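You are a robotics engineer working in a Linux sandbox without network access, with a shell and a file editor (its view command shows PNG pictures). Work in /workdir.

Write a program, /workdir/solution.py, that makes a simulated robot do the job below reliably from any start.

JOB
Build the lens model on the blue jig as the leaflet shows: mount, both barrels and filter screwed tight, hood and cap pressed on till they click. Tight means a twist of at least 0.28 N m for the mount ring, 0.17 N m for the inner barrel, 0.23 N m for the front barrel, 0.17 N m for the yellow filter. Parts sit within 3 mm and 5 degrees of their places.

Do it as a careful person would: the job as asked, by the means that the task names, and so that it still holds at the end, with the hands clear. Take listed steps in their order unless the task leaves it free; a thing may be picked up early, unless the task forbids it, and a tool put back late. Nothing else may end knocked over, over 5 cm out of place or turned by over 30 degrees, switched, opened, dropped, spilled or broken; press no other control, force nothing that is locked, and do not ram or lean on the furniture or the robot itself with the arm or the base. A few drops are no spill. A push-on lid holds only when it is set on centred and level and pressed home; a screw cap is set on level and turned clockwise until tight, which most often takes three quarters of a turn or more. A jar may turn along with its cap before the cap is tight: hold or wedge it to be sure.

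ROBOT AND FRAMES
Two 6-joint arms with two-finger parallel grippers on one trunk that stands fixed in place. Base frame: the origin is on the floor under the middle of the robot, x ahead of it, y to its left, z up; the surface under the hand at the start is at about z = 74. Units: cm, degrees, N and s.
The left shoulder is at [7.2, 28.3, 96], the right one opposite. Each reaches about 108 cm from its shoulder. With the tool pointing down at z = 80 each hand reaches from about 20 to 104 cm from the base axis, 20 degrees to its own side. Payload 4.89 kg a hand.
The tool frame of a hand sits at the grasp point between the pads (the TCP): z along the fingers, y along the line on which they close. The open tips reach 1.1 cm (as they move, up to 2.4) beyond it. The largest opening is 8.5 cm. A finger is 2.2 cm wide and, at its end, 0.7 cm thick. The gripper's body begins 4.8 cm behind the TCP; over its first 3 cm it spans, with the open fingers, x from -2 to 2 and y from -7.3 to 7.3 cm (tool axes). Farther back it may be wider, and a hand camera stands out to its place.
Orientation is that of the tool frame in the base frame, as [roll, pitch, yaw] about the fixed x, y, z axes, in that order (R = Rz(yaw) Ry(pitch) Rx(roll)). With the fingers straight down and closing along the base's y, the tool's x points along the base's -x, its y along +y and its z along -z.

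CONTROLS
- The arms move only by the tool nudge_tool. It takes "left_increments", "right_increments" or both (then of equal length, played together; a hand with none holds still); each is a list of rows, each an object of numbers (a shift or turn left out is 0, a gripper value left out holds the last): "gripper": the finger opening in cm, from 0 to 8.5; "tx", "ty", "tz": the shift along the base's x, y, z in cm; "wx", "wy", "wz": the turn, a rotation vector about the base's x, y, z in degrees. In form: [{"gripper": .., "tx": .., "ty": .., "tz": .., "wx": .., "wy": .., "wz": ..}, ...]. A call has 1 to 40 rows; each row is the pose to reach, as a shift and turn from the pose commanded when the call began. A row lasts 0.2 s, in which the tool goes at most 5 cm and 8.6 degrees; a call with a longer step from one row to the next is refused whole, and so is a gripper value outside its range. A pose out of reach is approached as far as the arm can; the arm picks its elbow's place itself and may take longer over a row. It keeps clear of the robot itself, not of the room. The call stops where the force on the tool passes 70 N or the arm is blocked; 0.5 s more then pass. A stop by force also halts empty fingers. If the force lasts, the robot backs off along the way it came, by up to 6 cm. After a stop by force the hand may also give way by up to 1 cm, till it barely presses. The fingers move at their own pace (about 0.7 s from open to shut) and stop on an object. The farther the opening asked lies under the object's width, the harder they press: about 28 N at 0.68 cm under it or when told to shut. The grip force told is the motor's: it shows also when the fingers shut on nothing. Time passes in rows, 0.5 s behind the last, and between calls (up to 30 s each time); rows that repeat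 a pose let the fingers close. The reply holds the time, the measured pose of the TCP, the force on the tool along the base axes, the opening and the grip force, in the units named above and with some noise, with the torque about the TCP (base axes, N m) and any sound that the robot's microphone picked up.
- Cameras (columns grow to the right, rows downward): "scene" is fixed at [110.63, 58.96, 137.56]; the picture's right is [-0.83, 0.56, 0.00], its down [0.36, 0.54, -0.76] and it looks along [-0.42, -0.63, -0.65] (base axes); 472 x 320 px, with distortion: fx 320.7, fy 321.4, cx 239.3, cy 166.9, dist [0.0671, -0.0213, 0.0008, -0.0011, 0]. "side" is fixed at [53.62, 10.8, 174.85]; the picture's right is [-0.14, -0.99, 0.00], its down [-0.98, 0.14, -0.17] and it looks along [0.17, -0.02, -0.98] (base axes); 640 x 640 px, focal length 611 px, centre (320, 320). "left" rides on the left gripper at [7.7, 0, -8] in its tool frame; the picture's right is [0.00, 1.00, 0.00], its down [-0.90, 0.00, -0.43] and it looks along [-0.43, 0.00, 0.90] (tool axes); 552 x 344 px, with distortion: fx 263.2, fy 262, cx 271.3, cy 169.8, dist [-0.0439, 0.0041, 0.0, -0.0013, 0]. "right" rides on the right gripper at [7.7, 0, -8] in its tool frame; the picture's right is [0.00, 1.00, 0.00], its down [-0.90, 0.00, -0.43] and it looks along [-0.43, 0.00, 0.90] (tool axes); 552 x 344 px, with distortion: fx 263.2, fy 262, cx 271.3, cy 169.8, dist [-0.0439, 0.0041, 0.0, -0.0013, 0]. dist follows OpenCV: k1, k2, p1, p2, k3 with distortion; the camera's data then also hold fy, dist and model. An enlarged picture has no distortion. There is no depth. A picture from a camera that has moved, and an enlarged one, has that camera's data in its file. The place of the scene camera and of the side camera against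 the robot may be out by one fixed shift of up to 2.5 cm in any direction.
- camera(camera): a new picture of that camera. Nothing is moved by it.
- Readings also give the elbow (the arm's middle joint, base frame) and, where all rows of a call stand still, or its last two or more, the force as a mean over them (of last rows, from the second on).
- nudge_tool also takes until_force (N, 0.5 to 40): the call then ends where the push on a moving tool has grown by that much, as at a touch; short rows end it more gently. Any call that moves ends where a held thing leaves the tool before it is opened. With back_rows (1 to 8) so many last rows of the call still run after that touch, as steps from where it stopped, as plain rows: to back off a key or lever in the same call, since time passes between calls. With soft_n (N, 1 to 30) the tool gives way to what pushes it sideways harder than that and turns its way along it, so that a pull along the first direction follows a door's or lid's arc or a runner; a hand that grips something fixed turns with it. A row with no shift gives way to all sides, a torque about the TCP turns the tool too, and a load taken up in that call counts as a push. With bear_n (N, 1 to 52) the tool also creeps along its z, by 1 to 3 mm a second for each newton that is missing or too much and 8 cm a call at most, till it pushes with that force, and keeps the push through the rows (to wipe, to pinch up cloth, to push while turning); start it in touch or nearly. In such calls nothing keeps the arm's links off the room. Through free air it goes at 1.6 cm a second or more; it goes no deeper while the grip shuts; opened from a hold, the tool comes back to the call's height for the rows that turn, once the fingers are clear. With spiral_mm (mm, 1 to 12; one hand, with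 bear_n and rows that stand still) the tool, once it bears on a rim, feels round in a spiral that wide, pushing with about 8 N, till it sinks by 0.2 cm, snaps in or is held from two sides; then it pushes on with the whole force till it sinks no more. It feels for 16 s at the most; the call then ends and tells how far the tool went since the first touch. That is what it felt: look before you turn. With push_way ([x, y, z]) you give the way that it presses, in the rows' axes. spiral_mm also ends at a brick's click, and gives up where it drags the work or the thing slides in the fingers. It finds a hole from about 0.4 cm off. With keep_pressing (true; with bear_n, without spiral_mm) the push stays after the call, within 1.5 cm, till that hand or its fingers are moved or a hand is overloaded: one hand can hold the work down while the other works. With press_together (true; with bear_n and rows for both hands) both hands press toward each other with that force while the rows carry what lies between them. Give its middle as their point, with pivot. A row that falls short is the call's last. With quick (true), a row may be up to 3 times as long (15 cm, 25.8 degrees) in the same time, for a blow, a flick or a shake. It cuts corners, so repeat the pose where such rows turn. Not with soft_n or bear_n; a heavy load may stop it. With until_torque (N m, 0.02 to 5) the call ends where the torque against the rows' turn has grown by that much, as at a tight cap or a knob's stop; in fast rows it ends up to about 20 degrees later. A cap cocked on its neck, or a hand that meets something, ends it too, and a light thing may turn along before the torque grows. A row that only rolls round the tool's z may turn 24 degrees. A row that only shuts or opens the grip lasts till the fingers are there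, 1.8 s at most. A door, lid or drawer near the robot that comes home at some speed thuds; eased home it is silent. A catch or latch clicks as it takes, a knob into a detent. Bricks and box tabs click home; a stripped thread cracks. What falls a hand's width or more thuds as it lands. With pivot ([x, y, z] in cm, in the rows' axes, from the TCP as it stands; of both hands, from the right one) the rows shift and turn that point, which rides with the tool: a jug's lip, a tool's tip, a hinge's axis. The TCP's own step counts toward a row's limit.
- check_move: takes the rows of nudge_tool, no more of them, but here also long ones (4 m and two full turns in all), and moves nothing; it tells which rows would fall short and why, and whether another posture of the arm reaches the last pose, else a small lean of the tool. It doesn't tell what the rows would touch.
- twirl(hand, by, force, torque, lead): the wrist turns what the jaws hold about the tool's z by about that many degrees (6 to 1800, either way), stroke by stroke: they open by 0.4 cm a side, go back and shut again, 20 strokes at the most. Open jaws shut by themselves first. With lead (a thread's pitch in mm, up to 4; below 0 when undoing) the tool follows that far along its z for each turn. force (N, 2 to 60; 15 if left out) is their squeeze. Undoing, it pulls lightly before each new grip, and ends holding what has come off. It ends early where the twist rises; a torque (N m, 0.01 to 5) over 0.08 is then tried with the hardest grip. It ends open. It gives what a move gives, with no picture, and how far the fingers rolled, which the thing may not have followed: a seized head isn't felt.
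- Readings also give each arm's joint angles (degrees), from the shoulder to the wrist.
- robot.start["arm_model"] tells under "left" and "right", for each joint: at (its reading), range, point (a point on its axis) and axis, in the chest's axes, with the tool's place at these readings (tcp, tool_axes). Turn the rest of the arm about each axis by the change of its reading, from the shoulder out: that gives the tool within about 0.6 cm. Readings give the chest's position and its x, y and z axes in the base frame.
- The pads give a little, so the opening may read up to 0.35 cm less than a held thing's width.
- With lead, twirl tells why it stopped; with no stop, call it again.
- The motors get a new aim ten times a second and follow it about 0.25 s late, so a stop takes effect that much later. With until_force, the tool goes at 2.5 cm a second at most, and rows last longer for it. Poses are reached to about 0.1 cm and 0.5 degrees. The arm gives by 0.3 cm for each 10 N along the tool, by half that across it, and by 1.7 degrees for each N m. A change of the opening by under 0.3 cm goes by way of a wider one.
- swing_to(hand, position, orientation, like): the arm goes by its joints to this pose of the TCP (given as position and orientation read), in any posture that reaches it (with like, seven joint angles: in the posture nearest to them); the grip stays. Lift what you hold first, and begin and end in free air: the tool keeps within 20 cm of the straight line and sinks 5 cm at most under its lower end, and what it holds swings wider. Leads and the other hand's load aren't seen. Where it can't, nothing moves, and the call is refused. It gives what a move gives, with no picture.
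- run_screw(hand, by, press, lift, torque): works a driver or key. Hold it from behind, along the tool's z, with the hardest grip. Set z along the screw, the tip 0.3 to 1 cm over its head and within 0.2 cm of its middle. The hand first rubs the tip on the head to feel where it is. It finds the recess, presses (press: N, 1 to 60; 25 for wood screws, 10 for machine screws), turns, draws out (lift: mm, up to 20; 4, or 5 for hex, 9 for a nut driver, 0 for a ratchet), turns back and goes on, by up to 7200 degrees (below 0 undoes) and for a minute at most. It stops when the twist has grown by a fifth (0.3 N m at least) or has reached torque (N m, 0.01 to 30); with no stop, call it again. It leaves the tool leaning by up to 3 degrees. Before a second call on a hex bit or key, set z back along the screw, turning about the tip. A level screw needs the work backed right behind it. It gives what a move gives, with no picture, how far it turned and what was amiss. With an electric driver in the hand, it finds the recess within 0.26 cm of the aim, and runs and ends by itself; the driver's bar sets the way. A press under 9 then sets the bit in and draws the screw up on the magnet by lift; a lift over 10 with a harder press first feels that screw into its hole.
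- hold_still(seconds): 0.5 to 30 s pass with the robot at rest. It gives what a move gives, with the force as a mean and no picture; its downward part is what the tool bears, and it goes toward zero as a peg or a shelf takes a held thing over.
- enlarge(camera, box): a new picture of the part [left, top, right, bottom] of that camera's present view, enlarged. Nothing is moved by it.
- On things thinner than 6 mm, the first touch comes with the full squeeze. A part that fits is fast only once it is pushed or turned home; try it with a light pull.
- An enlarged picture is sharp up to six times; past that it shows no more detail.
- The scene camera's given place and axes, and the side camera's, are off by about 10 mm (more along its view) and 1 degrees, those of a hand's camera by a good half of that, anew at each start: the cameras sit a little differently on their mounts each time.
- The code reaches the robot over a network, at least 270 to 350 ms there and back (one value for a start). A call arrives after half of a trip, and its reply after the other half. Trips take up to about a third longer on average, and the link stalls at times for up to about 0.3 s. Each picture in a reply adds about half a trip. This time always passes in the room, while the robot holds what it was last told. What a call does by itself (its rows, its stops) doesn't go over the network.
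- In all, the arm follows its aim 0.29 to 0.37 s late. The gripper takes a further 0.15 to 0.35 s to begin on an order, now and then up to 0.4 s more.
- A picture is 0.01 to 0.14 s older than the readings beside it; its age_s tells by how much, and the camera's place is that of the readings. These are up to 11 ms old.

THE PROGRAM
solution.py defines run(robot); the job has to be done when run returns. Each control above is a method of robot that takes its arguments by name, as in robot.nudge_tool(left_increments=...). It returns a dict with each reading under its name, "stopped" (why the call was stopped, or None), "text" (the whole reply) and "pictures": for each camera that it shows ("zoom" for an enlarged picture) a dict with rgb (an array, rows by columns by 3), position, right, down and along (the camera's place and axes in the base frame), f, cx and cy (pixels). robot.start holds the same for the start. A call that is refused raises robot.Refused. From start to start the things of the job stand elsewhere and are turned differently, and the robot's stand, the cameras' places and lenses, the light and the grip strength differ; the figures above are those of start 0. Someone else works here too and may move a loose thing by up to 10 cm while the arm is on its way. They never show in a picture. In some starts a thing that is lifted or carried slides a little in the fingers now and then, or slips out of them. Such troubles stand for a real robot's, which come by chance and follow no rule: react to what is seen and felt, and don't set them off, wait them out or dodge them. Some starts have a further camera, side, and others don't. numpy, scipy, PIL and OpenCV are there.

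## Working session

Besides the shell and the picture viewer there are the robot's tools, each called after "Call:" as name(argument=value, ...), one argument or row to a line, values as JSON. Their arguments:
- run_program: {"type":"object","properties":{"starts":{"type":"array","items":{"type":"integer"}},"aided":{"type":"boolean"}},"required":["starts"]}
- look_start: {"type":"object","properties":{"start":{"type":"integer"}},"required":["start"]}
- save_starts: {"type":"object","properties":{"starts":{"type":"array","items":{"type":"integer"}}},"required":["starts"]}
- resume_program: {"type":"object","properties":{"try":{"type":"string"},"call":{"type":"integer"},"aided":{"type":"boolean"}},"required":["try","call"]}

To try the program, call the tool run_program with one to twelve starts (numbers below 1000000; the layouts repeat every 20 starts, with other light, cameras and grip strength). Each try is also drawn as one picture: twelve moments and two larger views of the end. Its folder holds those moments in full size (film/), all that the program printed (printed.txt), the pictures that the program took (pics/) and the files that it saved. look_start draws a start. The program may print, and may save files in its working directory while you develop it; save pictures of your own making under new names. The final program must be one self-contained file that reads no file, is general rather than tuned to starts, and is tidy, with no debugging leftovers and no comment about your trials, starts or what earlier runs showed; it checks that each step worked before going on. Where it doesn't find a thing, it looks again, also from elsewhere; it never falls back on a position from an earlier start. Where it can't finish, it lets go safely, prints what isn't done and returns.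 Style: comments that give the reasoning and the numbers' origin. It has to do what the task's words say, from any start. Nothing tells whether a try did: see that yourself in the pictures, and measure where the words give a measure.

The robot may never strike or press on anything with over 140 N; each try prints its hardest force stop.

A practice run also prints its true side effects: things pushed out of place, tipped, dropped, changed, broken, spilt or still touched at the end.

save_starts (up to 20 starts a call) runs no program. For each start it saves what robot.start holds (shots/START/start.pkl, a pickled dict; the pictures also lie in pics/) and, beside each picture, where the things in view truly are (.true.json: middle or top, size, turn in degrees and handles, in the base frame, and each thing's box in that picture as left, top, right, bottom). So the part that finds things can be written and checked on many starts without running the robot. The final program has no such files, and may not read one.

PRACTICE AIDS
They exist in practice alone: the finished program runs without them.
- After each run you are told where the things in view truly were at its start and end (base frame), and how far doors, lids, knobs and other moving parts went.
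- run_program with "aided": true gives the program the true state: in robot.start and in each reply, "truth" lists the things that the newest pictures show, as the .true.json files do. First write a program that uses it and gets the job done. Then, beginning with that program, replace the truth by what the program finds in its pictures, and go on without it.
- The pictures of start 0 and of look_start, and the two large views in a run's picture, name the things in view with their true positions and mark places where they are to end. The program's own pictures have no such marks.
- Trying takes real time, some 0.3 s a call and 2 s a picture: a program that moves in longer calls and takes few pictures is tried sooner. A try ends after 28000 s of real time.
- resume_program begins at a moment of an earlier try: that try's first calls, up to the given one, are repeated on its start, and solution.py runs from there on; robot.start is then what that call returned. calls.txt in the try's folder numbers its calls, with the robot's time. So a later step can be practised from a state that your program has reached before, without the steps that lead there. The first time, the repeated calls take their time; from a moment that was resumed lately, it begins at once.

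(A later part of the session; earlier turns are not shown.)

```bash
cd /workdir/runs; cut -c1-320 009*/printed.txt
```

```text
start      t=301.0 p=[73.02, 4.76, 81.79] o=[-179.7, 0.4, -14.4] F=[0.3, 0.4, -0.3] T=[0.02, 0.01, 0.02] w=5.95 g=0.0 j6=-175.3 []
[(136.0, 75.4), (-115.0, 77.0)]
twirl      t=327.5 p=[73.0, 4.97, 81.84] o=[179.9, -0.7, 109.9] F=[-0.7, -0.8, 0.5] T=[0.02, 0.02, 0.02] w=5.95 g=0.1 j6=-51.0 ['fingers rolled: 105.0', 'strokes: 3', 'stopped: the twist at the wrist rose to the torque asked for']
[(136.0, 75.4), (125.0, 76.9)] 28.00116467475891
grip       t=330.2 p=[73.0, 4.97, 81.85] o=[179.9, -0.7, 109.9] F=[0.3, -0.5, -0.6] T=[-0.02, 0.01, -0.01] w=3.94 g=38.3 j6=-51.0 []
step       t=331.8 p=[73.0, 4.97, 81.85] o=[179.9, -0.7, 109.5] F=[-0.1, 0.4, 0.3] T=[-0.01, 0.01, 0.33] w=3.94 g=38.6 j6=-51.5 []
step       t=333.4 p=[73.0, 4.97, 81.85] o=[179.9, -0.7, 108.4] F=[0.1, -0.6, 0.4] T=[0.0, 0.01, 0.21] w=3.94 g=38.4 j6=-52.5 []
step       t=335.1 p=[73.0, 4.97, 81.85] o=[179.9, -0.7, 107.4] F=[-0.4, -0.7, 0.2] T=[0.0, -0.01, 0.32] w=3.94 g=39.0 j6=-53.5 []
[(133.0, 75.4), (123.0, 76.9)]
step       t=337.2 p=[73.0, 4.97, 81.85] o=[179.9, -0.7, 106.5] F=[0.2, 0.1, 0.7] T=[-0.03, -0.01, 0.35] w=3.94 g=38.8 j6=-54.5 []
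step       t=338.8 p=[73.0, 4.97, 81.85] o=[179.9, -0.7, 105.9] F=[0.0, -1.0, 0.2] T=[0.0, 0.02, 0.53] w=3.94 g=38.9 j6=-55.1 []
step       t=340.4 p=[73.0, 4.98, 81.85] o=[179.9, -0.7, 104.8] F=[-0.6, -0.5, -0.5] T=[-0.02, 0.03, 0.52] w=3.94 g=38.7 j6=-56.2 []
[(132.0, 75.4), (121.0, 76.9)]
step       t=342.6 p=[73.0, 4.99, 81.84] o=[179.9, -0.7, 104.0] F=[0.7, -0.4, -0.1] T=[-0.02, 0.02, 0.55] w=3.94 g=38.8 j6=-57.0 []
step       t=344.2 p=[72.99, 4.99, 81.84] o=[179.9, -0.7, 102.8] F=[0.2, -0.6, 0.8] T=[-0.04, 0.03, 0.5] w=3.98 g=38.6 j6=-58.2 []
step       t=345.8 p=[72.99, 5.0, 81.84] o=[179.9, -0.7, 101.9] F=[0.2, 1.2, -0.6] T=[-0.01, 0.02, 0.48] w=3.98 g=38.9 j6=-59.1 []
[(132.0, 75.4), (121.0, 76.9)]
step       t=348.0 p=[72.99, 5.0, 81.84] o=[179.9, -0.7, 100.8] F=[-0.2, 0.0, 0.0] T=[-0.02, 0.01, 0.42] w=3.98 g=39.0 j6=-60.1 []
step       t=349.6 p=[73.0, 4.99, 81.84] o=[180.0, -0.7, 99.6] F=[-1.5, 1.9, -0.1] T=[0.04, 0.01, 0.36] w=3.98 g=38.4 j6=-61.3 []
step       t=351.2 p=[73.0, 4.97, 81.84] o=[180.0, -0.7, 98.8] F=[-0.3, -2.0, 0.0] T=[-0.05, 0.0, 0.37] w=3.98 g=38.8 j6=-62.2 []
[(132.0, 75.4), (121.0, 76.9)]
step       t=354.1 p=[73.0, 5.0, 81.84] o=[180.0, -0.7, 97.8] F=[-0.6, -1.4, -2.7] T=[-0.02, -0.02, 0.35] w=3.98 g=39.3 j6=-63.2 []
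step       t=355.8 p=[73.01, 4.99, 81.85] o=[-180.0, -0.8, 96.5] F=[-2.3, 2.0, -0.7] T=[0.0, -0.01, 0.28] w=3.98 g=38.7 j6=-64.4 []
step       t=357.4 p=[73.01, 4.95, 81.85] o=[180.0, -0.9, 95.4] F=[-1.6, 1.7, 0.0] T=[0.0, -0.04, 0.27] w=3.98 g=38.8 j6=-65.5 []
[(132.0, 75.4), (121.0, 76.9)]
step       t=359.5 p=[73.0, 4.94, 81.85] o=[-180.0, -0.8, 94.4] F=[-0.1, -0.5, 0.2] T=[0.01, -0.01, 0.29] w=3.98 g=38.8 j6=-66.5 []
step       t=361.1 p=[73.01, 4.95, 81.86] o=[180.0, -0.8, 93.2] F=[-4.1, -1.7, 0.4] T=[0.02, 0.02, 0.23] w=3.93 g=38.4 j6=-67.7 []
step       t=362.8 p=[73.0, 4.96, 81.86] o=[-180.0, -0.8, 92.4] F=[-1.1, 0.8, -0.5] T=[0.02, 0.03, 0.12] w=3.93 g=38.8 j6=-68.5 []
[(132.0, 75.4), (121.0, 76.9)]
step       t=364.9 p=[73.0, 4.96, 81.86] o=[-179.9, -0.8, 91.3] F=[-0.3, -1.2, 0.2] T=[0.03, -0.01, 0.09] w=3.93 g=39.1 j6=-69.6 []
step       t=366.5 p=[73.0, 4.96, 81.87] o=[-179.9, -0.8, 90.2] F=[-1.4, -0.7, 0.3] T=[-0.03, 0.0, 0.14] w=3.93 g=39.2 j6=-70.7 []
step       t=368.1 p=[73.0, 4.97, 81.87] o=[-179.9, -0.8, 89.5] F=[0.2, 0.1, -0.6] T=[-0.02, 0.02, 0.18] w=3.94 g=38.5 j6=-71.4 []
[(132.0, 75.4), (121.0, 76.9)]
step       t=370.3 p=[73.0, 4.97, 81.88] o=[-180.0, -0.9, 88.5] F=[2.2, 0.8, -0.7] T=[0.0, -0.03, 0.34] w=3.94 g=38.8 j6=-72.4 []
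step       t=371.9 p=[73.0, 4.94, 81.88] o=[180.0, -0.9, 87.7] F=[1.1, 2.8, -0.3] T=[0.05, 0.01, 0.37] w=3.94 g=38.7 j6=-73.1 []
step       t=373.6 p=[73.0, 4.93, 81.88] o=[180.0, -0.9, 87.1] F=[1.2, -0.7, 0.8] T=[-0.01, -0.01, 0.51] w=3.94 g=38.3 j6=-73.7 []
[(132.0, 75.4), (121.0, 76.9)]
twirl0.3   t=389.9 p=[73.0, 4.97, 81.86] o=[-180.0, -1.0, 85.2] F=[0.6, -0.3, -0.1] T=[0.0, -0.01, 0.01] w=5.89 g=0.0 j6=-75.6 ['fingers rolled: 0.0', 'strokes: 2', 'stopped: the twist at the wrist rose to the torque asked for']
[(132.0, 75.4), (121.0, 76.9)] 88.44590306282043
twirl0.45  t=403.5 p=[73.0, 4.98, 81.87] o=[-180.0, -1.0, 85.2] F=[0.8, 0.0, -0.9] T=[-0.03, -0.01, -0.02] w=5.89 g=0.1 j6=-75.7 ['fingers rolled: 0.0', 'strokes: 2', 'stopped: the twist at the wrist rose to the torque asked for']
[(132.0, 75.4), (121.0, 76.9)] 97.1101176738739
twirl0.7   t=412.7 p=[73.04, 4.97, 81.85] o=[-179.2, -0.7, 25.1] F=[0.5, 0.4, -0.1] T=[0.02, -0.02, 0.0] w=5.91 g=0.1 j6=-135.8 ['fingers rolled: 60.0', 'strokes: 1']
[(132.0, 75.4), (121.0, 76.9)] 104.18033027648926
twirl1     t=429.1 p=[72.98, 4.95, 81.83] o=[-179.2, -0.5, 9.9] F=[0.9, -0.9, 0.5] T=[0.01, 0.02, 0.02] w=5.91 g=0.1 j6=-150.9 ['fingers rolled: 60.0', 'strokes: 1']
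[(132.0, 75.4), (121.0, 76.9)] 115.36134028434753
```

```bash
mkdir -p /workdir/src; cd /workdir; cat > src/a_motion.py <<'E'
import numpy as np, cv2, time, pickle
from scipy.ndimage import gaussian_filter1d, map_coordinates
from scipy.optimize import least_squares
from scipy.spatial.transform import Rotation
UP = np.array([0.0, 0.0, 1.0])
DOWN = np.diag([-1.0, 1.0, -1.0])

def turn(vector):
    return Rotation.from_rotvec(vector, degrees=True).as_matrix()
def turn_of(matrix):
    return Rotation.from_matrix(matrix).as_rotvec(degrees=True)
def wrap(degrees):
    return (degrees + 180) % 360 - 180
def heading(degrees):
    a = np.radians(degrees)
    return np.stack([np.cos(a), np.sin(a), 0 * a], -1)
def at(xy, z):
    return np.array([xy[0], xy[1], z], float)
def attitude(yaw, lean=0.0, towards=0.0):
    return turn(lean * heading(towards - 90)) @ turn(yaw * UP) @ DOWN
def tip_length(opening):
    return 1.07 + np.sqrt(5.75 ** 2 - (opening / 2 - 0.55) ** 2) - 4.4

class View:
    def __init__(self, picture, mount_error=np.zeros(6)):
        self.picture = picture
        self.rgb = picture['rgb'].astype(np.float32)
        left, _, right = np.linalg.svd(np.array([picture[k] for k in ('right', 'down', 'along')]).T)
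        axes = left @ right
        self.origin = picture['position'] + axes @ mount_error[:3]
        self.axes = axes @ turn(mount_error[3:])
        self.focal = np.array([picture['f'], picture.get('fy', picture['f'])])
        self.centre = np.array([picture['cx'], picture['cy']])
        self.dist = picture.get('dist')
    def project(self, points):
        q = (points - self.origin) @ self.axes
        xy = q[..., :2] / np.maximum(q[..., 2:], 1e-3)
        if self.dist is not None:
            k1, k2, p1, p2, k3 = self.dist
            x, y = xy[..., 0], xy[..., 1]
            r2 = np.minimum(x * x + y * y, 3.0)
            radial = 1 + r2 * (k1 + r2 * (k2 + r2 * k3))
            xy = np.stack([x * radial + 2 * p1 * x * y + p2 * (r2 + 2 * x * x), y * radial + p1 * (r2 + 2 * y * y) + 2 * p2 * x * y], -1)
        return xy * self.focal + self.centre
    def onto(self, pixels, z):
        rays = np.c_[(pixels - self.centre) / self.focal, np.ones(len(pixels))] @ self.axes.T
        return self.origin + rays * (z - self.origin[2]) / rays[:, 2:]
    def sample(self, image, points):
        uv = self.project(points).astype(np.float32)
        return cv2.remap(image, uv[..., 0], uv[..., 1], cv2.INTER_LINEAR, borderMode=cv2.BORDER_REPLICATE)
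    def sees(self, points):
        uv = self.project(points)
        return (uv >= 0).all(-1) & (uv <= np.array(self.rgb.shape[1::-1]) - 1).all(-1)

class Hand:
    def __init__(self, robot, name):
        self.robot, self.name = robot, name
        self.mount_error = np.zeros(6)
        self.read(robot.start)
        self.aim, self.aim_axes = self.position, self.axes
        model = robot.start['arm_model'][name]
        joints = np.array(model['point']) + robot.start['chest position']
        across = np.array(model['axis'][1])
        def flat(v):
            return np.linalg.norm(v - (v @ across) * across)
        self.base = joints[0]
        self.arm_length = flat(joints[3] - joints[1]) + flat(joints[4] - joints[3])
        self.side = (joints[6] - joints[0]) @ across
        self.wrist_link = np.linalg.norm(joints[6] - joints[5])
        self.tool_length = np.linalg.norm(np.array(model['tcp']) - model['point'][6])
        self.lens = View(robot.start['pictures'][name])
        self.lens.origin = (self.lens.origin - self.position) @ self.axes
        self.lens.axes = self.axes.T @ self.lens.axes
    def read(self, reply):
        self.reply = reply
        self.position = np.array(reply[self.name + '_position'])
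        self.axes = Rotation.from_euler('xyz', reply[self.name + '_orientation'], degrees=True).as_matrix()
        self.opening = reply[self.name + '_grip_width']
        self.force = np.array(reply[self.name + '_force'])
    def bearing(self, point):
        d = point[:2] - self.base[:2]
        return np.degrees(np.arctan2(d[1], d[0]) - np.arcsin(self.side / np.linalg.norm(d)))
    def posture(self, position, axes):
        wrist = position - self.tool_length * axes[:, 2]
        link = np.cross(axes[:, 2], heading(self.bearing(wrist) + 90))
        link /= np.linalg.norm(link)
        d = wrist - self.wrist_link * link - self.base
        spare = self.arm_length - np.sqrt(d @ d - self.side ** 2)
        roll = np.degrees(np.arctan2(-axes[:, 1] @ link, -axes[:, 0] @ link))
        return spare, roll
    def reaches(self, position, axes):
        spare, roll = self.posture(position, axes)
        return spare > 0.5 and abs(roll) < 171
    def within_reach(self, position, axes):
        position = np.array(position, float)
        while self.posture(position, axes)[0] < 0.6:
            position -= 0.5 * heading(self.bearing(position))
        return position
    def move(self, position=None, axes=None, grip=None, pace=4.5, wait=0, **options):
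        position = self.aim if position is None else np.array(position, float)
        axes = self.aim_axes if axes is None else axes
        roll = self.posture(position, axes)[1] - self.posture(self.aim, self.aim_axes)[1]
        if abs(roll) > 150:
            self.move((self.aim + position) / 2, self.aim_axes @ turn(-roll / 2 * UP))
        shift, swing = position - self.aim, turn_of(axes @ self.aim_axes.T)
        count = int(max(1, np.ceil(np.linalg.norm(shift) / pace), np.ceil(np.linalg.norm(swing) / 8.2)))
        shares = list(np.arange(1, count + 1) / count)
        if np.linalg.norm(shift) / count > 1.0:
            shares[-1:] = [1 - rest / count for rest in (0.4, 0.12, 0.03, 0)]
        rows = [dict(zip(('tx', 'ty', 'tz', 'wx', 'wy', 'wz'), (share * np.r_[shift, swing]).tolist()))
                for share in shares + [1.0] * wait]
        if grip is not None:
            for row in rows:
                row['gripper'] = float(grip)
        self.read(self.robot.nudge_tool(**{self.name + '_increments': rows}, **options))
        stopped = bool(self.reply['stopped'])
        exact = not stopped and 'bear_n' not in options and np.linalg.norm(self.position - position) < 0.6
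        self.aim = (self.position + position) / 2 if exact else self.position
        self.aim_axes = self.axes
        return stopped
    def look(self, point, radius):
        local = (point - self.position) @ self.axes
        size = np.array(self.lens.rgb.shape[1::-1])
        half = self.lens.focal[0] * radius / ((local - self.lens.origin) @ self.lens.axes[:, 2]) * size / size[1]
        half = np.minimum(half, size / 2)
        middle = np.clip(self.lens.project(local), half, size - half)
        box = np.r_[middle - half, middle + half].round().astype(int).tolist()
        return View(self.robot.enlarge(camera=self.name, box=box)['pictures']['zoom'], self.mount_error)
    def overview(self):
        return View(self.robot.camera(camera=self.name)['pictures'][self.name], self.mount_error)
E
cat src/a_motion.py > solution.py; cat >> solution.py <<'E'
def run(robot):
    t0=time.time()
    D=dict(survey=[],cal=[],close=[],zoom=[])
    H=[Hand(robot,'left'),Hand(robot,'right')]
    def truth():
        return {t['name']:t for t in robot.check_move(left_increments=[dict(tx=0.0)]).get('truth',[])}
    T={t['name']:t for t in robot.start['truth']}
    H[1].move([50,-40,104],attitude(0))
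    for h,y in zip(H,(24,-12)):
        for x,lean in ((46,0),(64,0),(82,10)):
            h.move([x,y,104],attitude(0,lean,0))
            v=h.overview(); D['survey'].append((h.name,v.picture))
        h.move([50,h.base[1],104],attitude(0))
    # jig: blue blob
    best=None
    for n,p in D['survey']:
        v=View(p)
        g=np.stack(np.meshgrid(np.arange(55,96,.2),np.arange(-15,30,.2),[75.5],indexing='ij'),-1)[:,:,0]
        im=v.sample(v.rgb,g); blue=((im[...,2]>1.25*im[...,0]+5)&v.sees(g)).astype(np.float32)
        s=cv2.blur(blue,(50,50)); s=cv2.GaussianBlur(s,(0,0),5); i,j=np.unravel_index(s.argmax(),s.shape)
        if best is None or s.max()>best[0]: best=(s.max(),g[i,j])
    J=at(best[1],75.9); print('jig',best,time.time()-t0); D['J']=J
    for h in H:
        az=h.bearing(J)
        for roll,up,off in ((0,7,0),(-65,19,4),(-130,7,0),(0,22,-5),(65,12,-3),(130,9,3)):
            R=attitude(az+roll)
            P=h.within_reach(J+up*UP+off*heading(az+90)-1*heading(az),R)
            h.move(P,R); 
            print(h.name,roll,(h.position-P).round(2),np.round(h.posture(h.position,h.axes),1),h.reply[h.name+'_joint angles'])
            D['cal'].append((h.name,h.look(J,4.5).picture))
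        if h is H[0]:
            h.move(h.within_reach(J+7*UP,attitude(0)),attitude(0))
        mine=[n for n in T if min(H,key=lambda k:np.linalg.norm(k.base[:2]-T[n]['centre'][:2])) is h]
        while mine:
            n=min(mine,key=lambda n:np.linalg.norm(h.position[:2]-T[n]['centre'][:2])); mine.remove(n)
            c=np.array(T[n]['centre']); R=attitude(np.random.uniform(-30,30))
            P=h.within_reach(at(c,82),R)
            h.move(P,R,grip=T[n]['size'][0]+1.4)
            v=h.look(c,4.2); tr=truth(); T.update(tr)
            D['close'].append((h.name,n,v.picture,dict(T)))
        h.move(h.position+[-5,0,10])
        h.move([50,h.base[1],104],attitude(0))
    D['T0']={t['name']:t for t in robot.start['truth']}; D['T']=T
    h.move(grip=0,wait=1); print('grip',h.reply['right_grip_force'])
    pickle.dump(D,open('data.pkl','wb'))
    print(time.time()-t0, list(T))
E
```

```text
(no output)
```

Call:
run_program(
  starts=[3,4,7,9],
  aided=true,
)

```text
start 3: the program ran to its end; ended at 138 s after 81 calls; force stops 0; side effects: none; picture: runs/010_start3/film.png
truly, at the start (base frame, cm): small lens cell middle [87.4, 4.9, 75.1], turned 53.0 degrees; scale ring middle [75.7, -2.7, 74.5], turned -13.0 degrees; ribbed focus ring middle [56.1, 32.4, 74.9], turned 100.0 degrees; aperture ring middle [62.6, 9.4, 74.5], turned -168.0 degrees; iris unit middle [74.7, 34.0, 74.8], turned -73.0 degrees; large lens cell middle [67.0, 21.2, 74.8], turned 119.0 degrees; mount ring middle [75.2, 22.6, 74.9], turned -55.0 degrees; inner barrel middle [82.8, 44.2, 76.2], turned 56.0 degrees; front barrel middle [79.5, -15.8, 75.7], turned 140.0 degrees; yellow filter middle [66.5, 0.7, 74.6], turned 134.0 degrees; lens hood middle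 [105.7, 33.1, 75.4], turned 60.0 degrees; hood cap middle [88.0, 19.7, 74.7], turned -165.0 degrees
truly, at the end (base frame, cm): small lens cell middle [87.4, 4.9, 75.1], turned 53.0 degrees; scale ring middle [75.7, -2.7, 74.5], turned -13.0 degrees; ribbed focus ring middle [56.1, 32.4, 74.9], turned 100.0 degrees; aperture ring middle [62.6, 9.4, 74.5], turned -168.0 degrees; iris unit middle [74.7, 34.0, 74.8], turned -73.0 degrees; large lens cell middle [67.0, 21.2, 74.8], turned 119.0 degrees; mount ring middle [75.2, 22.6, 74.9], turned -55.0 degrees; inner barrel middle [82.8, 44.2, 76.2], turned 56.0 degrees; front barrel middle [79.5, -15.8, 75.7], turned 140.0 degrees; yellow filter middle [66.5, 0.7, 74.6], turned 134.0 degrees; lens hood middle [105.7, 33.1, 75.4], turned 60.0 degrees; hood cap middle [88.0, 19.7, 74.7], turned -165.0 degrees
jig (np.float32(0.6595927), array([77.6,  9.8, 75.5])) 21.43362832069397
left 0 [-0.08  0.08  0.12] [19.5  0.4] [14.4, 47.3, 0.0, 69.2, 116.4, 90.2, 0.4]
left -65 [-0.05  0.12  0.01] [ 18.8 -68.5] [11.2, 40.4, 0.0, 63.2, 103.6, 89.8, -68.4]
left -130 [-0.04 -0.06  0.03] [  19.5 -129.8] [14.4, 47.5, 0.0, 69.1, 116.5, 90.0, -129.7]
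left 0 [ 0.02 -0.08 -0.1 ] [16.4  3.8] [18.2, 42.2, 0.0, 55.8, 98.2, 90.1, 3.8]
left 65 [ 0.05 -0.   -0.03] [18.5 67. ] [16.6, 45.5, 0.0, 64.9, 110.2, 89.8, 67.0]
left 130 [-0.06 -0.06  0.06] [ 19.9 127.8] [12.2, 45.5, 0.0, 69.6, 115.2, 90.0, 127.8]
right 0 [-0.01 -0.14  0.14] [ 9.5 -0.2] [27.0, 63.2, 0.0, 38.3, 101.3, 89.8, 0.1]
right -65 [ 0.06  0.12 -0.07] [  7.5 -67.7] [29.9, 64.5, 0.0, 18.5, 82.8, 90.2, 67.7]
right -130 [-0.01  0.05 -0.03] [   9.4 -129.9] [27.2, 63.5, 0.0, 38.0, 101.3, 89.9, 129.8]
right 0 [0.03 0.05 0.03] [8.3 3.3] [23.9, 60.1, 0.0, 22.7, 82.9, 90.0, -3.3]
right 65 [ 0.01 -0.04 -0.06] [ 9.6 67.1] [25.2, 60.8, 0.0, 36.0, 96.5, 90.1, -67.1]
right 130 [-0.03 -0.07 -0.05] [  9.  127.9] [29.1, 63.6, 0.0, 35.0, 98.5, 90.0, -127.9]
grip 25.6
101.83270478248596 ['small lens cell', 'scale ring', 'ribbed focus ring', 'aperture ring', 'iris unit', 'large lens cell', 'mount ring', 'inner barrel', 'front barrel', 'yellow filter', 'lens hood', 'hood cap', 'leaflet']

start 4: the program ran to its end; ended at 128 s after 82 calls; force stops 0; side effects: none; picture: runs/010_start4/film.png
truly, at the start (base frame, cm): small lens cell middle [73.0, 15.9, 75.1], turned 67.0 degrees; scale ring middle [96.7, 7.0, 74.5], turned -156.0 degrees; ribbed focus ring middle [65.7, 19.1, 74.9], turned 148.0 degrees; aperture ring middle [87.4, -23.1, 74.5], turned 60.0 degrees; iris unit middle [74.8, 34.6, 74.8], turned 80.0 degrees; large lens cell middle [77.9, 24.0, 74.8], turned 115.0 degrees; mount ring middle [92.9, 17.8, 74.9], turned -11.0 degrees; inner barrel middle [92.9, 32.3, 76.2], turned 35.0 degrees; front barrel middle [92.8, -2.6, 75.7], turned -82.0 degrees; yellow filter middle [62.8, 10.2, 74.6], turned -49.0 degrees; lens hood middle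 [83.3, 33.9, 75.4], turned 50.0 degrees; hood cap middle [73.6, -2.5, 74.7], turned 115.0 degrees
truly, at the end (base frame, cm): small lens cell middle [73.0, 15.9, 75.1], turned 67.0 degrees; scale ring middle [96.7, 7.0, 74.5], turned -156.0 degrees; ribbed focus ring middle [65.7, 19.1, 74.9], turned 148.0 degrees; aperture ring middle [87.4, -23.1, 74.5], turned 60.0 degrees; iris unit middle [74.8, 34.6, 74.8], turned 80.0 degrees; large lens cell middle [77.9, 24.0, 74.8], turned 115.0 degrees; mount ring middle [92.9, 17.8, 74.9], turned -11.0 degrees; inner barrel middle [92.9, 32.3, 76.2], turned 35.0 degrees; front barrel middle [92.8, -2.6, 75.7], turned -82.0 degrees; yellow filter middle [62.8, 10.2, 74.6], turned -49.0 degrees; lens hood middle [83.3, 33.9, 75.4], turned 50.0 degrees; hood cap middle [73.6, -2.5, 74.7], turned 115.0 degrees
jig (np.float32(0.6244593), array([82.6, 11. , 75.5])) 19.19050884246826
left 0 [-0.06 -0.02  0.06] [15.3  0.3] [12.7, 53.3, 0.0, 57.9, 110.8, 89.9, 0.3]
left -65 [-0.11 -0.04  0.02] [ 14.7 -67.8] [9.9, 47.0, 0.0, 51.6, 98.7, 89.9, -67.8]
left -130 [ 0.08 -0.08  0.  ] [  15.2 -130.2] [12.8, 53.4, 0.0, 57.8, 111.2, 90.0, -130.2]
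left 0 [-0.13 -0.   -0.03] [12.6  3.7] [16.3, 49.2, 0.0, 43.3, 92.7, 90.1, 3.7]
left 65 [ 0.03  0.01 -0.01] [14.4 67. ] [14.7, 51.7, 0.0, 53.5, 105.0, 89.7, 66.9]
left 130 [0.06 0.17 0.07] [ 15.6 127.8] [10.4, 51.5, 0.0, 58.2, 109.7, 90.0, 127.8]
right 0 [-0.21  0.01  0.  ] [ 4.9 -0.3] [26.5, 81.7, 0.0, 1.1, 82.9, 89.9, 0.2]
right -65 [  1.46  -3.42 -11.48] [ 4.9 -2.9] [26.6, 81.3, 0.0, 1.1, 82.8, 89.9, 2.8]
right -130 [-0.07 -0.11 -0.04] [   4.8 -130. ] [26.4, 81.7, 0.0, 1.2, 83.2, 90.3, 130.0]
right 0 [ -2.17   4.04 -14.12] [   5.  -121.7] [26.2, 80.4, 0.0, 2.5, 83.3, 90.2, 121.7]
right 65 [-0.45  0.38 -0.88] [ 5.3 27.6] [24.9, 77.8, 0.0, 3.2, 81.8, 90.1, -27.6]
right 130 [ 1.17 -3.01  1.26] [ 5.1 70.3] [26.2, 79.0, 0.0, 2.0, 81.9, 89.9, -70.4]
grip 30.9
96.30985760688782 ['small lens cell', 'scale ring', 'ribbed focus ring', 'aperture ring', 'iris unit', 'large lens cell', 'mount ring', 'inner barrel', 'front barrel', 'yellow filter', 'lens hood', 'hood cap', 'leaflet']

start 7: the program ran to its end; ended at 131 s after 82 calls; force stops 0; side effects: none; picture: runs/010_start7/film.png
truly, at the start (base frame, cm): small lens cell middle [82.2, 20.5, 75.1], turned 180.0 degrees; scale ring middle [70.5, 10.0, 74.5], turned 147.0 degrees; ribbed focus ring middle [91.5, 18.1, 74.9], turned -123.0 degrees; aperture ring middle [83.9, -7.0, 74.5], turned -157.0 degrees; iris unit middle [93.6, 26.9, 74.8], turned 96.0 degrees; large lens cell middle [69.8, 20.5, 74.8], turned 42.0 degrees; mount ring middle [106.9, 34.0, 74.9], turned 151.0 degrees; inner barrel middle [86.8, 35.8, 76.2], turned -144.0 degrees; front barrel middle [74.3, -19.2, 75.7], turned 8.0 degrees; yellow filter middle [83.9, -18.1, 74.6], turned -9.0 degrees; lens hood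 middle [72.0, 30.7, 75.4], turned -170.0 degrees; hood cap middle [95.1, 0.5, 74.7], turned 176.0 degrees
truly, at the end (base frame, cm): small lens cell middle [82.2, 20.5, 75.1], turned 180.0 degrees; scale ring middle [70.5, 10.0, 74.5], turned 147.0 degrees; ribbed focus ring middle [91.5, 18.1, 74.9], turned -123.0 degrees; aperture ring middle [83.9, -7.0, 74.5], turned -157.0 degrees; iris unit middle [93.6, 26.9, 74.8], turned 96.0 degrees; large lens cell middle [69.8, 20.5, 74.8], turned 42.0 degrees; mount ring middle [106.9, 34.0, 74.9], turned 151.0 degrees; inner barrel middle [86.8, 35.8, 76.2], turned -144.0 degrees; front barrel middle [74.3, -19.2, 75.7], turned 8.0 degrees; yellow filter middle [83.9, -18.1, 74.6], turned -9.0 degrees; lens hood middle [72.0, 30.7, 75.4], turned -170.0 degrees; hood cap middle [95.1, 0.5, 74.7], turned 176.0 degrees
jig (np.float32(0.64002144), array([83. ,  9.6, 75.5])) 20.111247539520264
left 0 [ 0.01 -0.04  0.01] [14.3  0.4] [13.6, 54.8, 0.0, 55.1, 109.6, 90.0, 0.4]
left -65 [-0.02  0.02  0.08] [ 13.8 -67.9] [10.7, 48.6, 0.0, 48.8, 97.6, 89.8, -67.9]
left -130 [-0.09 -0.01 -0.08] [  14.4 -130.2] [13.7, 54.8, 0.0, 55.3, 109.7, 90.1, -130.1]
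left 0 [ 0.05 -0.06 -0.07] [11.4  3.9] [17.1, 51.6, 0.0, 38.9, 90.5, 90.0, 3.9]
left 65 [ 0.04 -0.08  0.04] [13.5 66.9] [15.7, 53.2, 0.0, 50.6, 103.7, 89.8, 66.9]
left 130 [-0.02  0.17  0.06] [ 14.8 127.6] [11.4, 52.8, 0.0, 55.8, 108.4, 89.9, 127.6]
right 0 [-0.02  0.01  0.08] [ 5.1 -0. ] [25.5, 79.4, 0.0, 5.7, 84.8, 90.0, 0.0]
right -65 [ 1.05 -2.86 -9.08] [  5.2 -16.7] [26.1, 79.6, 0.0, 1.1, 80.9, 89.8, 16.7]
right -130 [-0.04 -0.01 -0.04] [   5.1 -130.1] [25.5, 78.2, 0.0, 8.3, 86.3, 90.0, 130.2]
right 0 [ -1.73   3.01 -10.27] [  5.5 -88.3] [24.5, 77.1, 0.0, 3.6, 81.0, 89.9, 88.3]
right 65 [-0.03 -0.1  -0.01] [ 5.5 67.2] [23.6, 77.1, 0.0, 3.2, 80.8, 90.2, -67.2]
right 130 [ 1.27 -3.01  1.65] [ 5.3 95. ] [25.3, 78.0, 0.0, 3.5, 81.9, 89.9, -95.0]
grip 26.3
98.05013227462769 ['small lens cell', 'scale ring', 'ribbed focus ring', 'aperture ring', 'iris unit', 'large lens cell', 'mount ring', 'inner barrel', 'front barrel', 'yellow filter', 'lens hood', 'hood cap', 'leaflet']

start 9: the program ran to its end; ended at 131 s after 81 calls; force stops 0; side effects: none; picture: runs/010_start9/film.png
truly, at the start (base frame, cm): small lens cell middle [53.5, 5.1, 75.1], turned -88.0 degrees; scale ring middle [64.6, -2.4, 74.5], turned -36.0 degrees; ribbed focus ring middle [72.9, 42.7, 74.9], turned 149.0 degrees; aperture ring middle [89.3, -13.2, 74.5], turned -172.0 degrees; iris unit middle [62.3, 7.4, 74.8], turned 7.0 degrees; large lens cell middle [64.5, 14.4, 74.8], turned -81.0 degrees; mount ring middle [77.0, -3.7, 74.9], turned -19.0 degrees; inner barrel middle [63.2, 31.5, 76.2], turned -61.0 degrees; front barrel middle [64.3, -17.8, 75.7], turned -131.0 degrees; yellow filter middle [54.4, 13.7, 74.6], turned 39.0 degrees; lens hood middle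 [83.5, 19.7, 75.4], turned -80.0 degrees; hood cap middle [72.4, 21.3, 74.7], turned 61.0 degrees
truly, at the end (base frame, cm): small lens cell middle [53.5, 5.1, 75.1], turned -88.0 degrees; scale ring middle [64.6, -2.4, 74.5], turned -36.0 degrees; ribbed focus ring middle [72.9, 42.7, 74.9], turned 149.0 degrees; aperture ring middle [89.3, -13.2, 74.5], turned -172.0 degrees; iris unit middle [62.3, 7.4, 74.8], turned 7.0 degrees; large lens cell middle [64.5, 14.4, 74.8], turned -81.0 degrees; mount ring middle [77.0, -3.7, 74.9], turned -19.0 degrees; inner barrel middle [63.2, 31.5, 76.2], turned -61.0 degrees; front barrel middle [64.3, -17.8, 75.7], turned -131.0 degrees; yellow filter middle [54.4, 13.7, 74.6], turned 39.0 degrees; lens hood middle [83.5, 19.7, 75.4], turned -80.0 degrees; hood cap middle [72.4, 21.3, 74.7], turned 61.0 degrees
jig (np.float32(0.66751105), array([72.4, 10.4, 75.5])) 19.719141006469727
left 0 [ 0.02 -0.08 -0.07] [24.4  0.4] [15.0, 41.6, 0.0, 80.3, 121.6, 90.0, 0.4]
left -65 [ 0.05  0.02 -0.03] [ 23.8 -68.5] [11.6, 33.4, 0.0, 75.2, 108.9, 89.7, -68.6]
left -130 [-0.07 -0.01  0.04] [  24.6 -130.2] [15.0, 41.3, 0.0, 80.6, 121.7, 90.2, -130.2]
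left 0 [-0.05  0.07  0.01] [21.3  4.3] [19.0, 34.8, 0.0, 68.2, 102.8, 90.3, 4.4]
left 65 [ 0.02 -0.01 -0.05] [23.7 67.2] [17.3, 38.7, 0.0, 77.2, 116.1, 89.9, 67.2]
left 130 [0.01 0.01 0.06] [ 25.  127.5] [12.5, 39.3, 0.0, 81.0, 120.4, 89.9, 127.4]
right 0 [0.01 0.03 0.02] [13.2 -0.3] [29.2, 56.4, 0.0, 51.9, 108.2, 90.0, 0.3]
right -65 [ 0.04 -0.01 -0.07] [ 11.3 -67.6] [32.0, 53.6, 0.0, 39.6, 93.2, 90.3, 67.7]
right -130 [-0.04 -0.    0.12] [  13.3 -130. ] [29.2, 56.1, 0.0, 52.5, 108.7, 89.9, 130.0]
right 0 [ 0.07  0.01 -0.02] [12.   3.3] [25.6, 50.3, 0.0, 41.2, 91.5, 89.6, -3.4]
right 65 [-0.04 -0.   -0.01] [13.6 67. ] [27.1, 53.0, 0.0, 51.1, 104.3, 90.2, -67.0]
right 130 [0.05 0.01 0.  ] [ 12.7 128.2] [31.2, 56.1, 0.0, 49.5, 105.8, 90.0, -128.1]
grip 30.5
95.88655281066895 ['small lens cell', 'scale ring', 'ribbed focus ring', 'aperture ring', 'iris unit', 'large lens cell', 'mount ring', 'inner barrel', 'front barrel', 'yellow filter', 'lens hood', 'hood cap', 'leaflet']
```

```bash
cd /workdir/runs; ls; cut -c1-320 01*/printed.txt
```

```text
002_start0
003_start0
004_start0
005_start0
006_start0
007_start14
008_start14
009_start14
010_start3
010_start4
010_start7
010_start9
jig (np.float32(0.6595927), array([77.6,  9.8, 75.5])) 21.43362832069397
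left 0 [-0.08  0.08  0.12] [19.5  0.4] [14.4, 47.3, 0.0, 69.2, 116.4, 90.2, 0.4]
left -65 [-0.05  0.12  0.01] [ 18.8 -68.5] [11.2, 40.4, 0.0, 63.2, 103.6, 89.8, -68.4]
left -130 [-0.04 -0.06  0.03] [  19.5 -129.8] [14.4, 47.5, 0.0, 69.1, 116.5, 90.0, -129.7]
left 0 [ 0.02 -0.08 -0.1 ] [16.4  3.8] [18.2, 42.2, 0.0, 55.8, 98.2, 90.1, 3.8]
left 65 [ 0.05 -0.   -0.03] [18.5 67. ] [16.6, 45.5, 0.0, 64.9, 110.2, 89.8, 67.0]
left 130 [-0.06 -0.06  0.06] [ 19.9 127.8] [12.2, 45.5, 0.0, 69.6, 115.2, 90.0, 127.8]
right 0 [-0.01 -0.14  0.14] [ 9.5 -0.2] [27.0, 63.2, 0.0, 38.3, 101.3, 89.8, 0.1]
right -65 [ 0.06  0.12 -0.07] [  7.5 -67.7] [29.9, 64.5, 0.0, 18.5, 82.8, 90.2, 67.7]
right -130 [-0.01  0.05 -0.03] [   9.4 -129.9] [27.2, 63.5, 0.0, 38.0, 101.3, 89.9, 129.8]
right 0 [0.03 0.05 0.03] [8.3 3.3] [23.9, 60.1, 0.0, 22.7, 82.9, 90.0, -3.3]
right 65 [ 0.01 -0.04 -0.06] [ 9.6 67.1] [25.2, 60.8, 0.0, 36.0, 96.5, 90.1, -67.1]
right 130 [-0.03 -0.07 -0.05] [  9.  127.9] [29.1, 63.6, 0.0, 35.0, 98.5, 90.0, -127.9]
grip 25.6
101.83270478248596 ['small lens cell', 'scale ring', 'ribbed focus ring', 'aperture ring', 'iris unit', 'large lens cell', 'mount ring', 'inner barrel', 'front barrel', 'yellow filter', 'lens hood', 'hood cap', 'leaflet']
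jig (np.float32(0.6244593), array([82.6, 11. , 75.5])) 19.19050884246826
left 0 [-0.06 -0.02  0.06] [15.3  0.3] [12.7, 53.3, 0.0, 57.9, 110.8, 89.9, 0.3]
left -65 [-0.11 -0.04  0.02] [ 14.7 -67.8] [9.9, 47.0, 0.0, 51.6, 98.7, 89.9, -67.8]
left -130 [ 0.08 -0.08  0.  ] [  15.2 -130.2] [12.8, 53.4, 0.0, 57.8, 111.2, 90.0, -130.2]
left 0 [-0.13 -0.   -0.03] [12.6  3.7] [16.3, 49.2, 0.0, 43.3, 92.7, 90.1, 3.7]
left 65 [ 0.03  0.01 -0.01] [14.4 67. ] [14.7, 51.7, 0.0, 53.5, 105.0, 89.7, 66.9]
left 130 [0.06 0.17 0.07] [ 15.6 127.8] [10.4, 51.5, 0.0, 58.2, 109.7, 90.0, 127.8]
right 0 [-0.21  0.01  0.  ] [ 4.9 -0.3] [26.5, 81.7, 0.0, 1.1, 82.9, 89.9, 0.2]
right -65 [  1.46  -3.42 -11.48] [ 4.9 -2.9] [26.6, 81.3, 0.0, 1.1, 82.8, 89.9, 2.8]
right -130 [-0.07 -0.11 -0.04] [   4.8 -130. ] [26.4, 81.7, 0.0, 1.2, 83.2, 90.3, 130.0]
right 0 [ -2.17   4.04 -14.12] [   5.  -121.7] [26.2, 80.4, 0.0, 2.5, 83.3, 90.2, 121.7]
right 65 [-0.45  0.38 -0.88] [ 5.3 27.6] [24.9, 77.8, 0.0, 3.2, 81.8, 90.1, -27.6]
right 130 [ 1.17 -3.01  1.26] [ 5.1 70.3] [26.2, 79.0, 0.0, 2.0, 81.9, 89.9, -70.4]
grip 30.9
96.30985760688782 ['small lens cell', 'scale ring', 'ribbed focus ring', 'aperture ring', 'iris unit', 'large lens cell', 'mount ring', 'inner barrel', 'front barrel', 'yellow filter', 'lens hood', 'hood cap', 'leaflet']
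jig (np.float32(0.64002144), array([83. ,  9.6, 75.5])) 20.111247539520264
left 0 [ 0.01 -0.04  0.01] [14.3  0.4] [13.6, 54.8, 0.0, 55.1, 109.6, 90.0, 0.4]
left -65 [-0.02  0.02  0.08] [ 13.8 -67.9] [10.7, 48.6, 0.0, 48.8, 97.6, 89.8, -67.9]
left -130 [-0.09 -0.01 -0.08] [  14.4 -130.2] [13.7, 54.8, 0.0, 55.3, 109.7, 90.1, -130.1]
left 0 [ 0.05 -0.06 -0.07] [11.4  3.9] [17.1, 51.6, 0.0, 38.9, 90.5, 90.0, 3.9]
left 65 [ 0.04 -0.08  0.04] [13.5 66.9] [15.7, 53.2, 0.0, 50.6, 103.7, 89.8, 66.9]
left 130 [-0.02  0.17  0.06] [ 14.8 127.6] [11.4, 52.8, 0.0, 55.8, 108.4, 89.9, 127.6]
right 0 [-0.02  0.01  0.08] [ 5.1 -0. ] [25.5, 79.4, 0.0, 5.7, 84.8, 90.0, 0.0]
right -65 [ 1.05 -2.86 -9.08] [  5.2 -16.7] [26.1, 79.6, 0.0, 1.1, 80.9, 89.8, 16.7]
right -130 [-0.04 -0.01 -0.04] [   5.1 -130.1] [25.5, 78.2, 0.0, 8.3, 86.3, 90.0, 130.2]
right 0 [ -1.73   3.01 -10.27] [  5.5 -88.3] [24.5, 77.1, 0.0, 3.6, 81.0, 89.9, 88.3]
right 65 [-0.03 -0.1  -0.01] [ 5.5 67.2] [23.6, 77.1, 0.0, 3.2, 80.8, 90.2, -67.2]
right 130 [ 1.27 -3.01  1.65] [ 5.3 95. ] [25.3, 78.0, 0.0, 3.5, 81.9, 89.9, -95.0]
grip 26.3
98.05013227462769 ['small lens cell', 'scale ring', 'ribbed focus ring', 'aperture ring', 'iris unit', 'large lens cell', 'mount ring', 'inner barrel', 'front barrel', 'yellow filter', 'lens hood', 'hood cap', 'leaflet']
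jig (np.float32(0.66751105), array([72.4, 10.4, 75.5])) 19.719141006469727
left 0 [ 0.02 -0.08 -0.07] [24.4  0.4] [15.0, 41.6, 0.0, 80.3, 121.6, 90.0, 0.4]
left -65 [ 0.05  0.02 -0.03] [ 23.8 -68.5] [11.6, 33.4, 0.0, 75.2, 108.9, 89.7, -68.6]
left -130 [-0.07 -0.01  0.04] [  24.6 -130.2] [15.0, 41.3, 0.0, 80.6, 121.7, 90.2, -130.2]
left 0 [-0.05  0.07  0.01] [21.3  4.3] [19.0, 34.8, 0.0, 68.2, 102.8, 90.3, 4.4]
left 65 [ 0.02 -0.01 -0.05] [23.7 67.2] [17.3, 38.7, 0.0, 77.2, 116.1, 89.9, 67.2]
left 130 [0.01 0.01 0.06] [ 25.  127.5] [12.5, 39.3, 0.0, 81.0, 120.4, 89.9, 127.4]
right 0 [0.01 0.03 0.02] [13.2 -0.3] [29.2, 56.4, 0.0, 51.9, 108.2, 90.0, 0.3]
right -65 [ 0.04 -0.01 -0.07] [ 11.3 -67.6] [32.0, 53.6, 0.0, 39.6, 93.2, 90.3, 67.7]
right -130 [-0.04 -0.    0.12] [  13.3 -130. ] [29.2, 56.1, 0.0, 52.5, 108.7, 89.9, 130.0]
right 0 [ 0.07  0.01 -0.02] [12.   3.3] [25.6, 50.3, 0.0, 41.2, 91.5, 89.6, -3.4]
right 65 [-0.04 -0.   -0.01] [13.6 67. ] [27.1, 53.0, 0.0, 51.1, 104.3, 90.2, -67.0]
right 130 [0.05 0.01 0.  ] [ 12.7 128.2] [31.2, 56.1, 0.0, 49.5, 105.8, 90.0, -128.1]
grip 30.5
95.88655281066895 ['small lens cell', 'scale ring', 'ribbed focus ring', 'aperture ring', 'iris unit', 'large lens cell', 'mount ring', 'inner barrel', 'front barrel', 'yellow filter', 'lens hood', 'hood cap', 'leaflet']
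```

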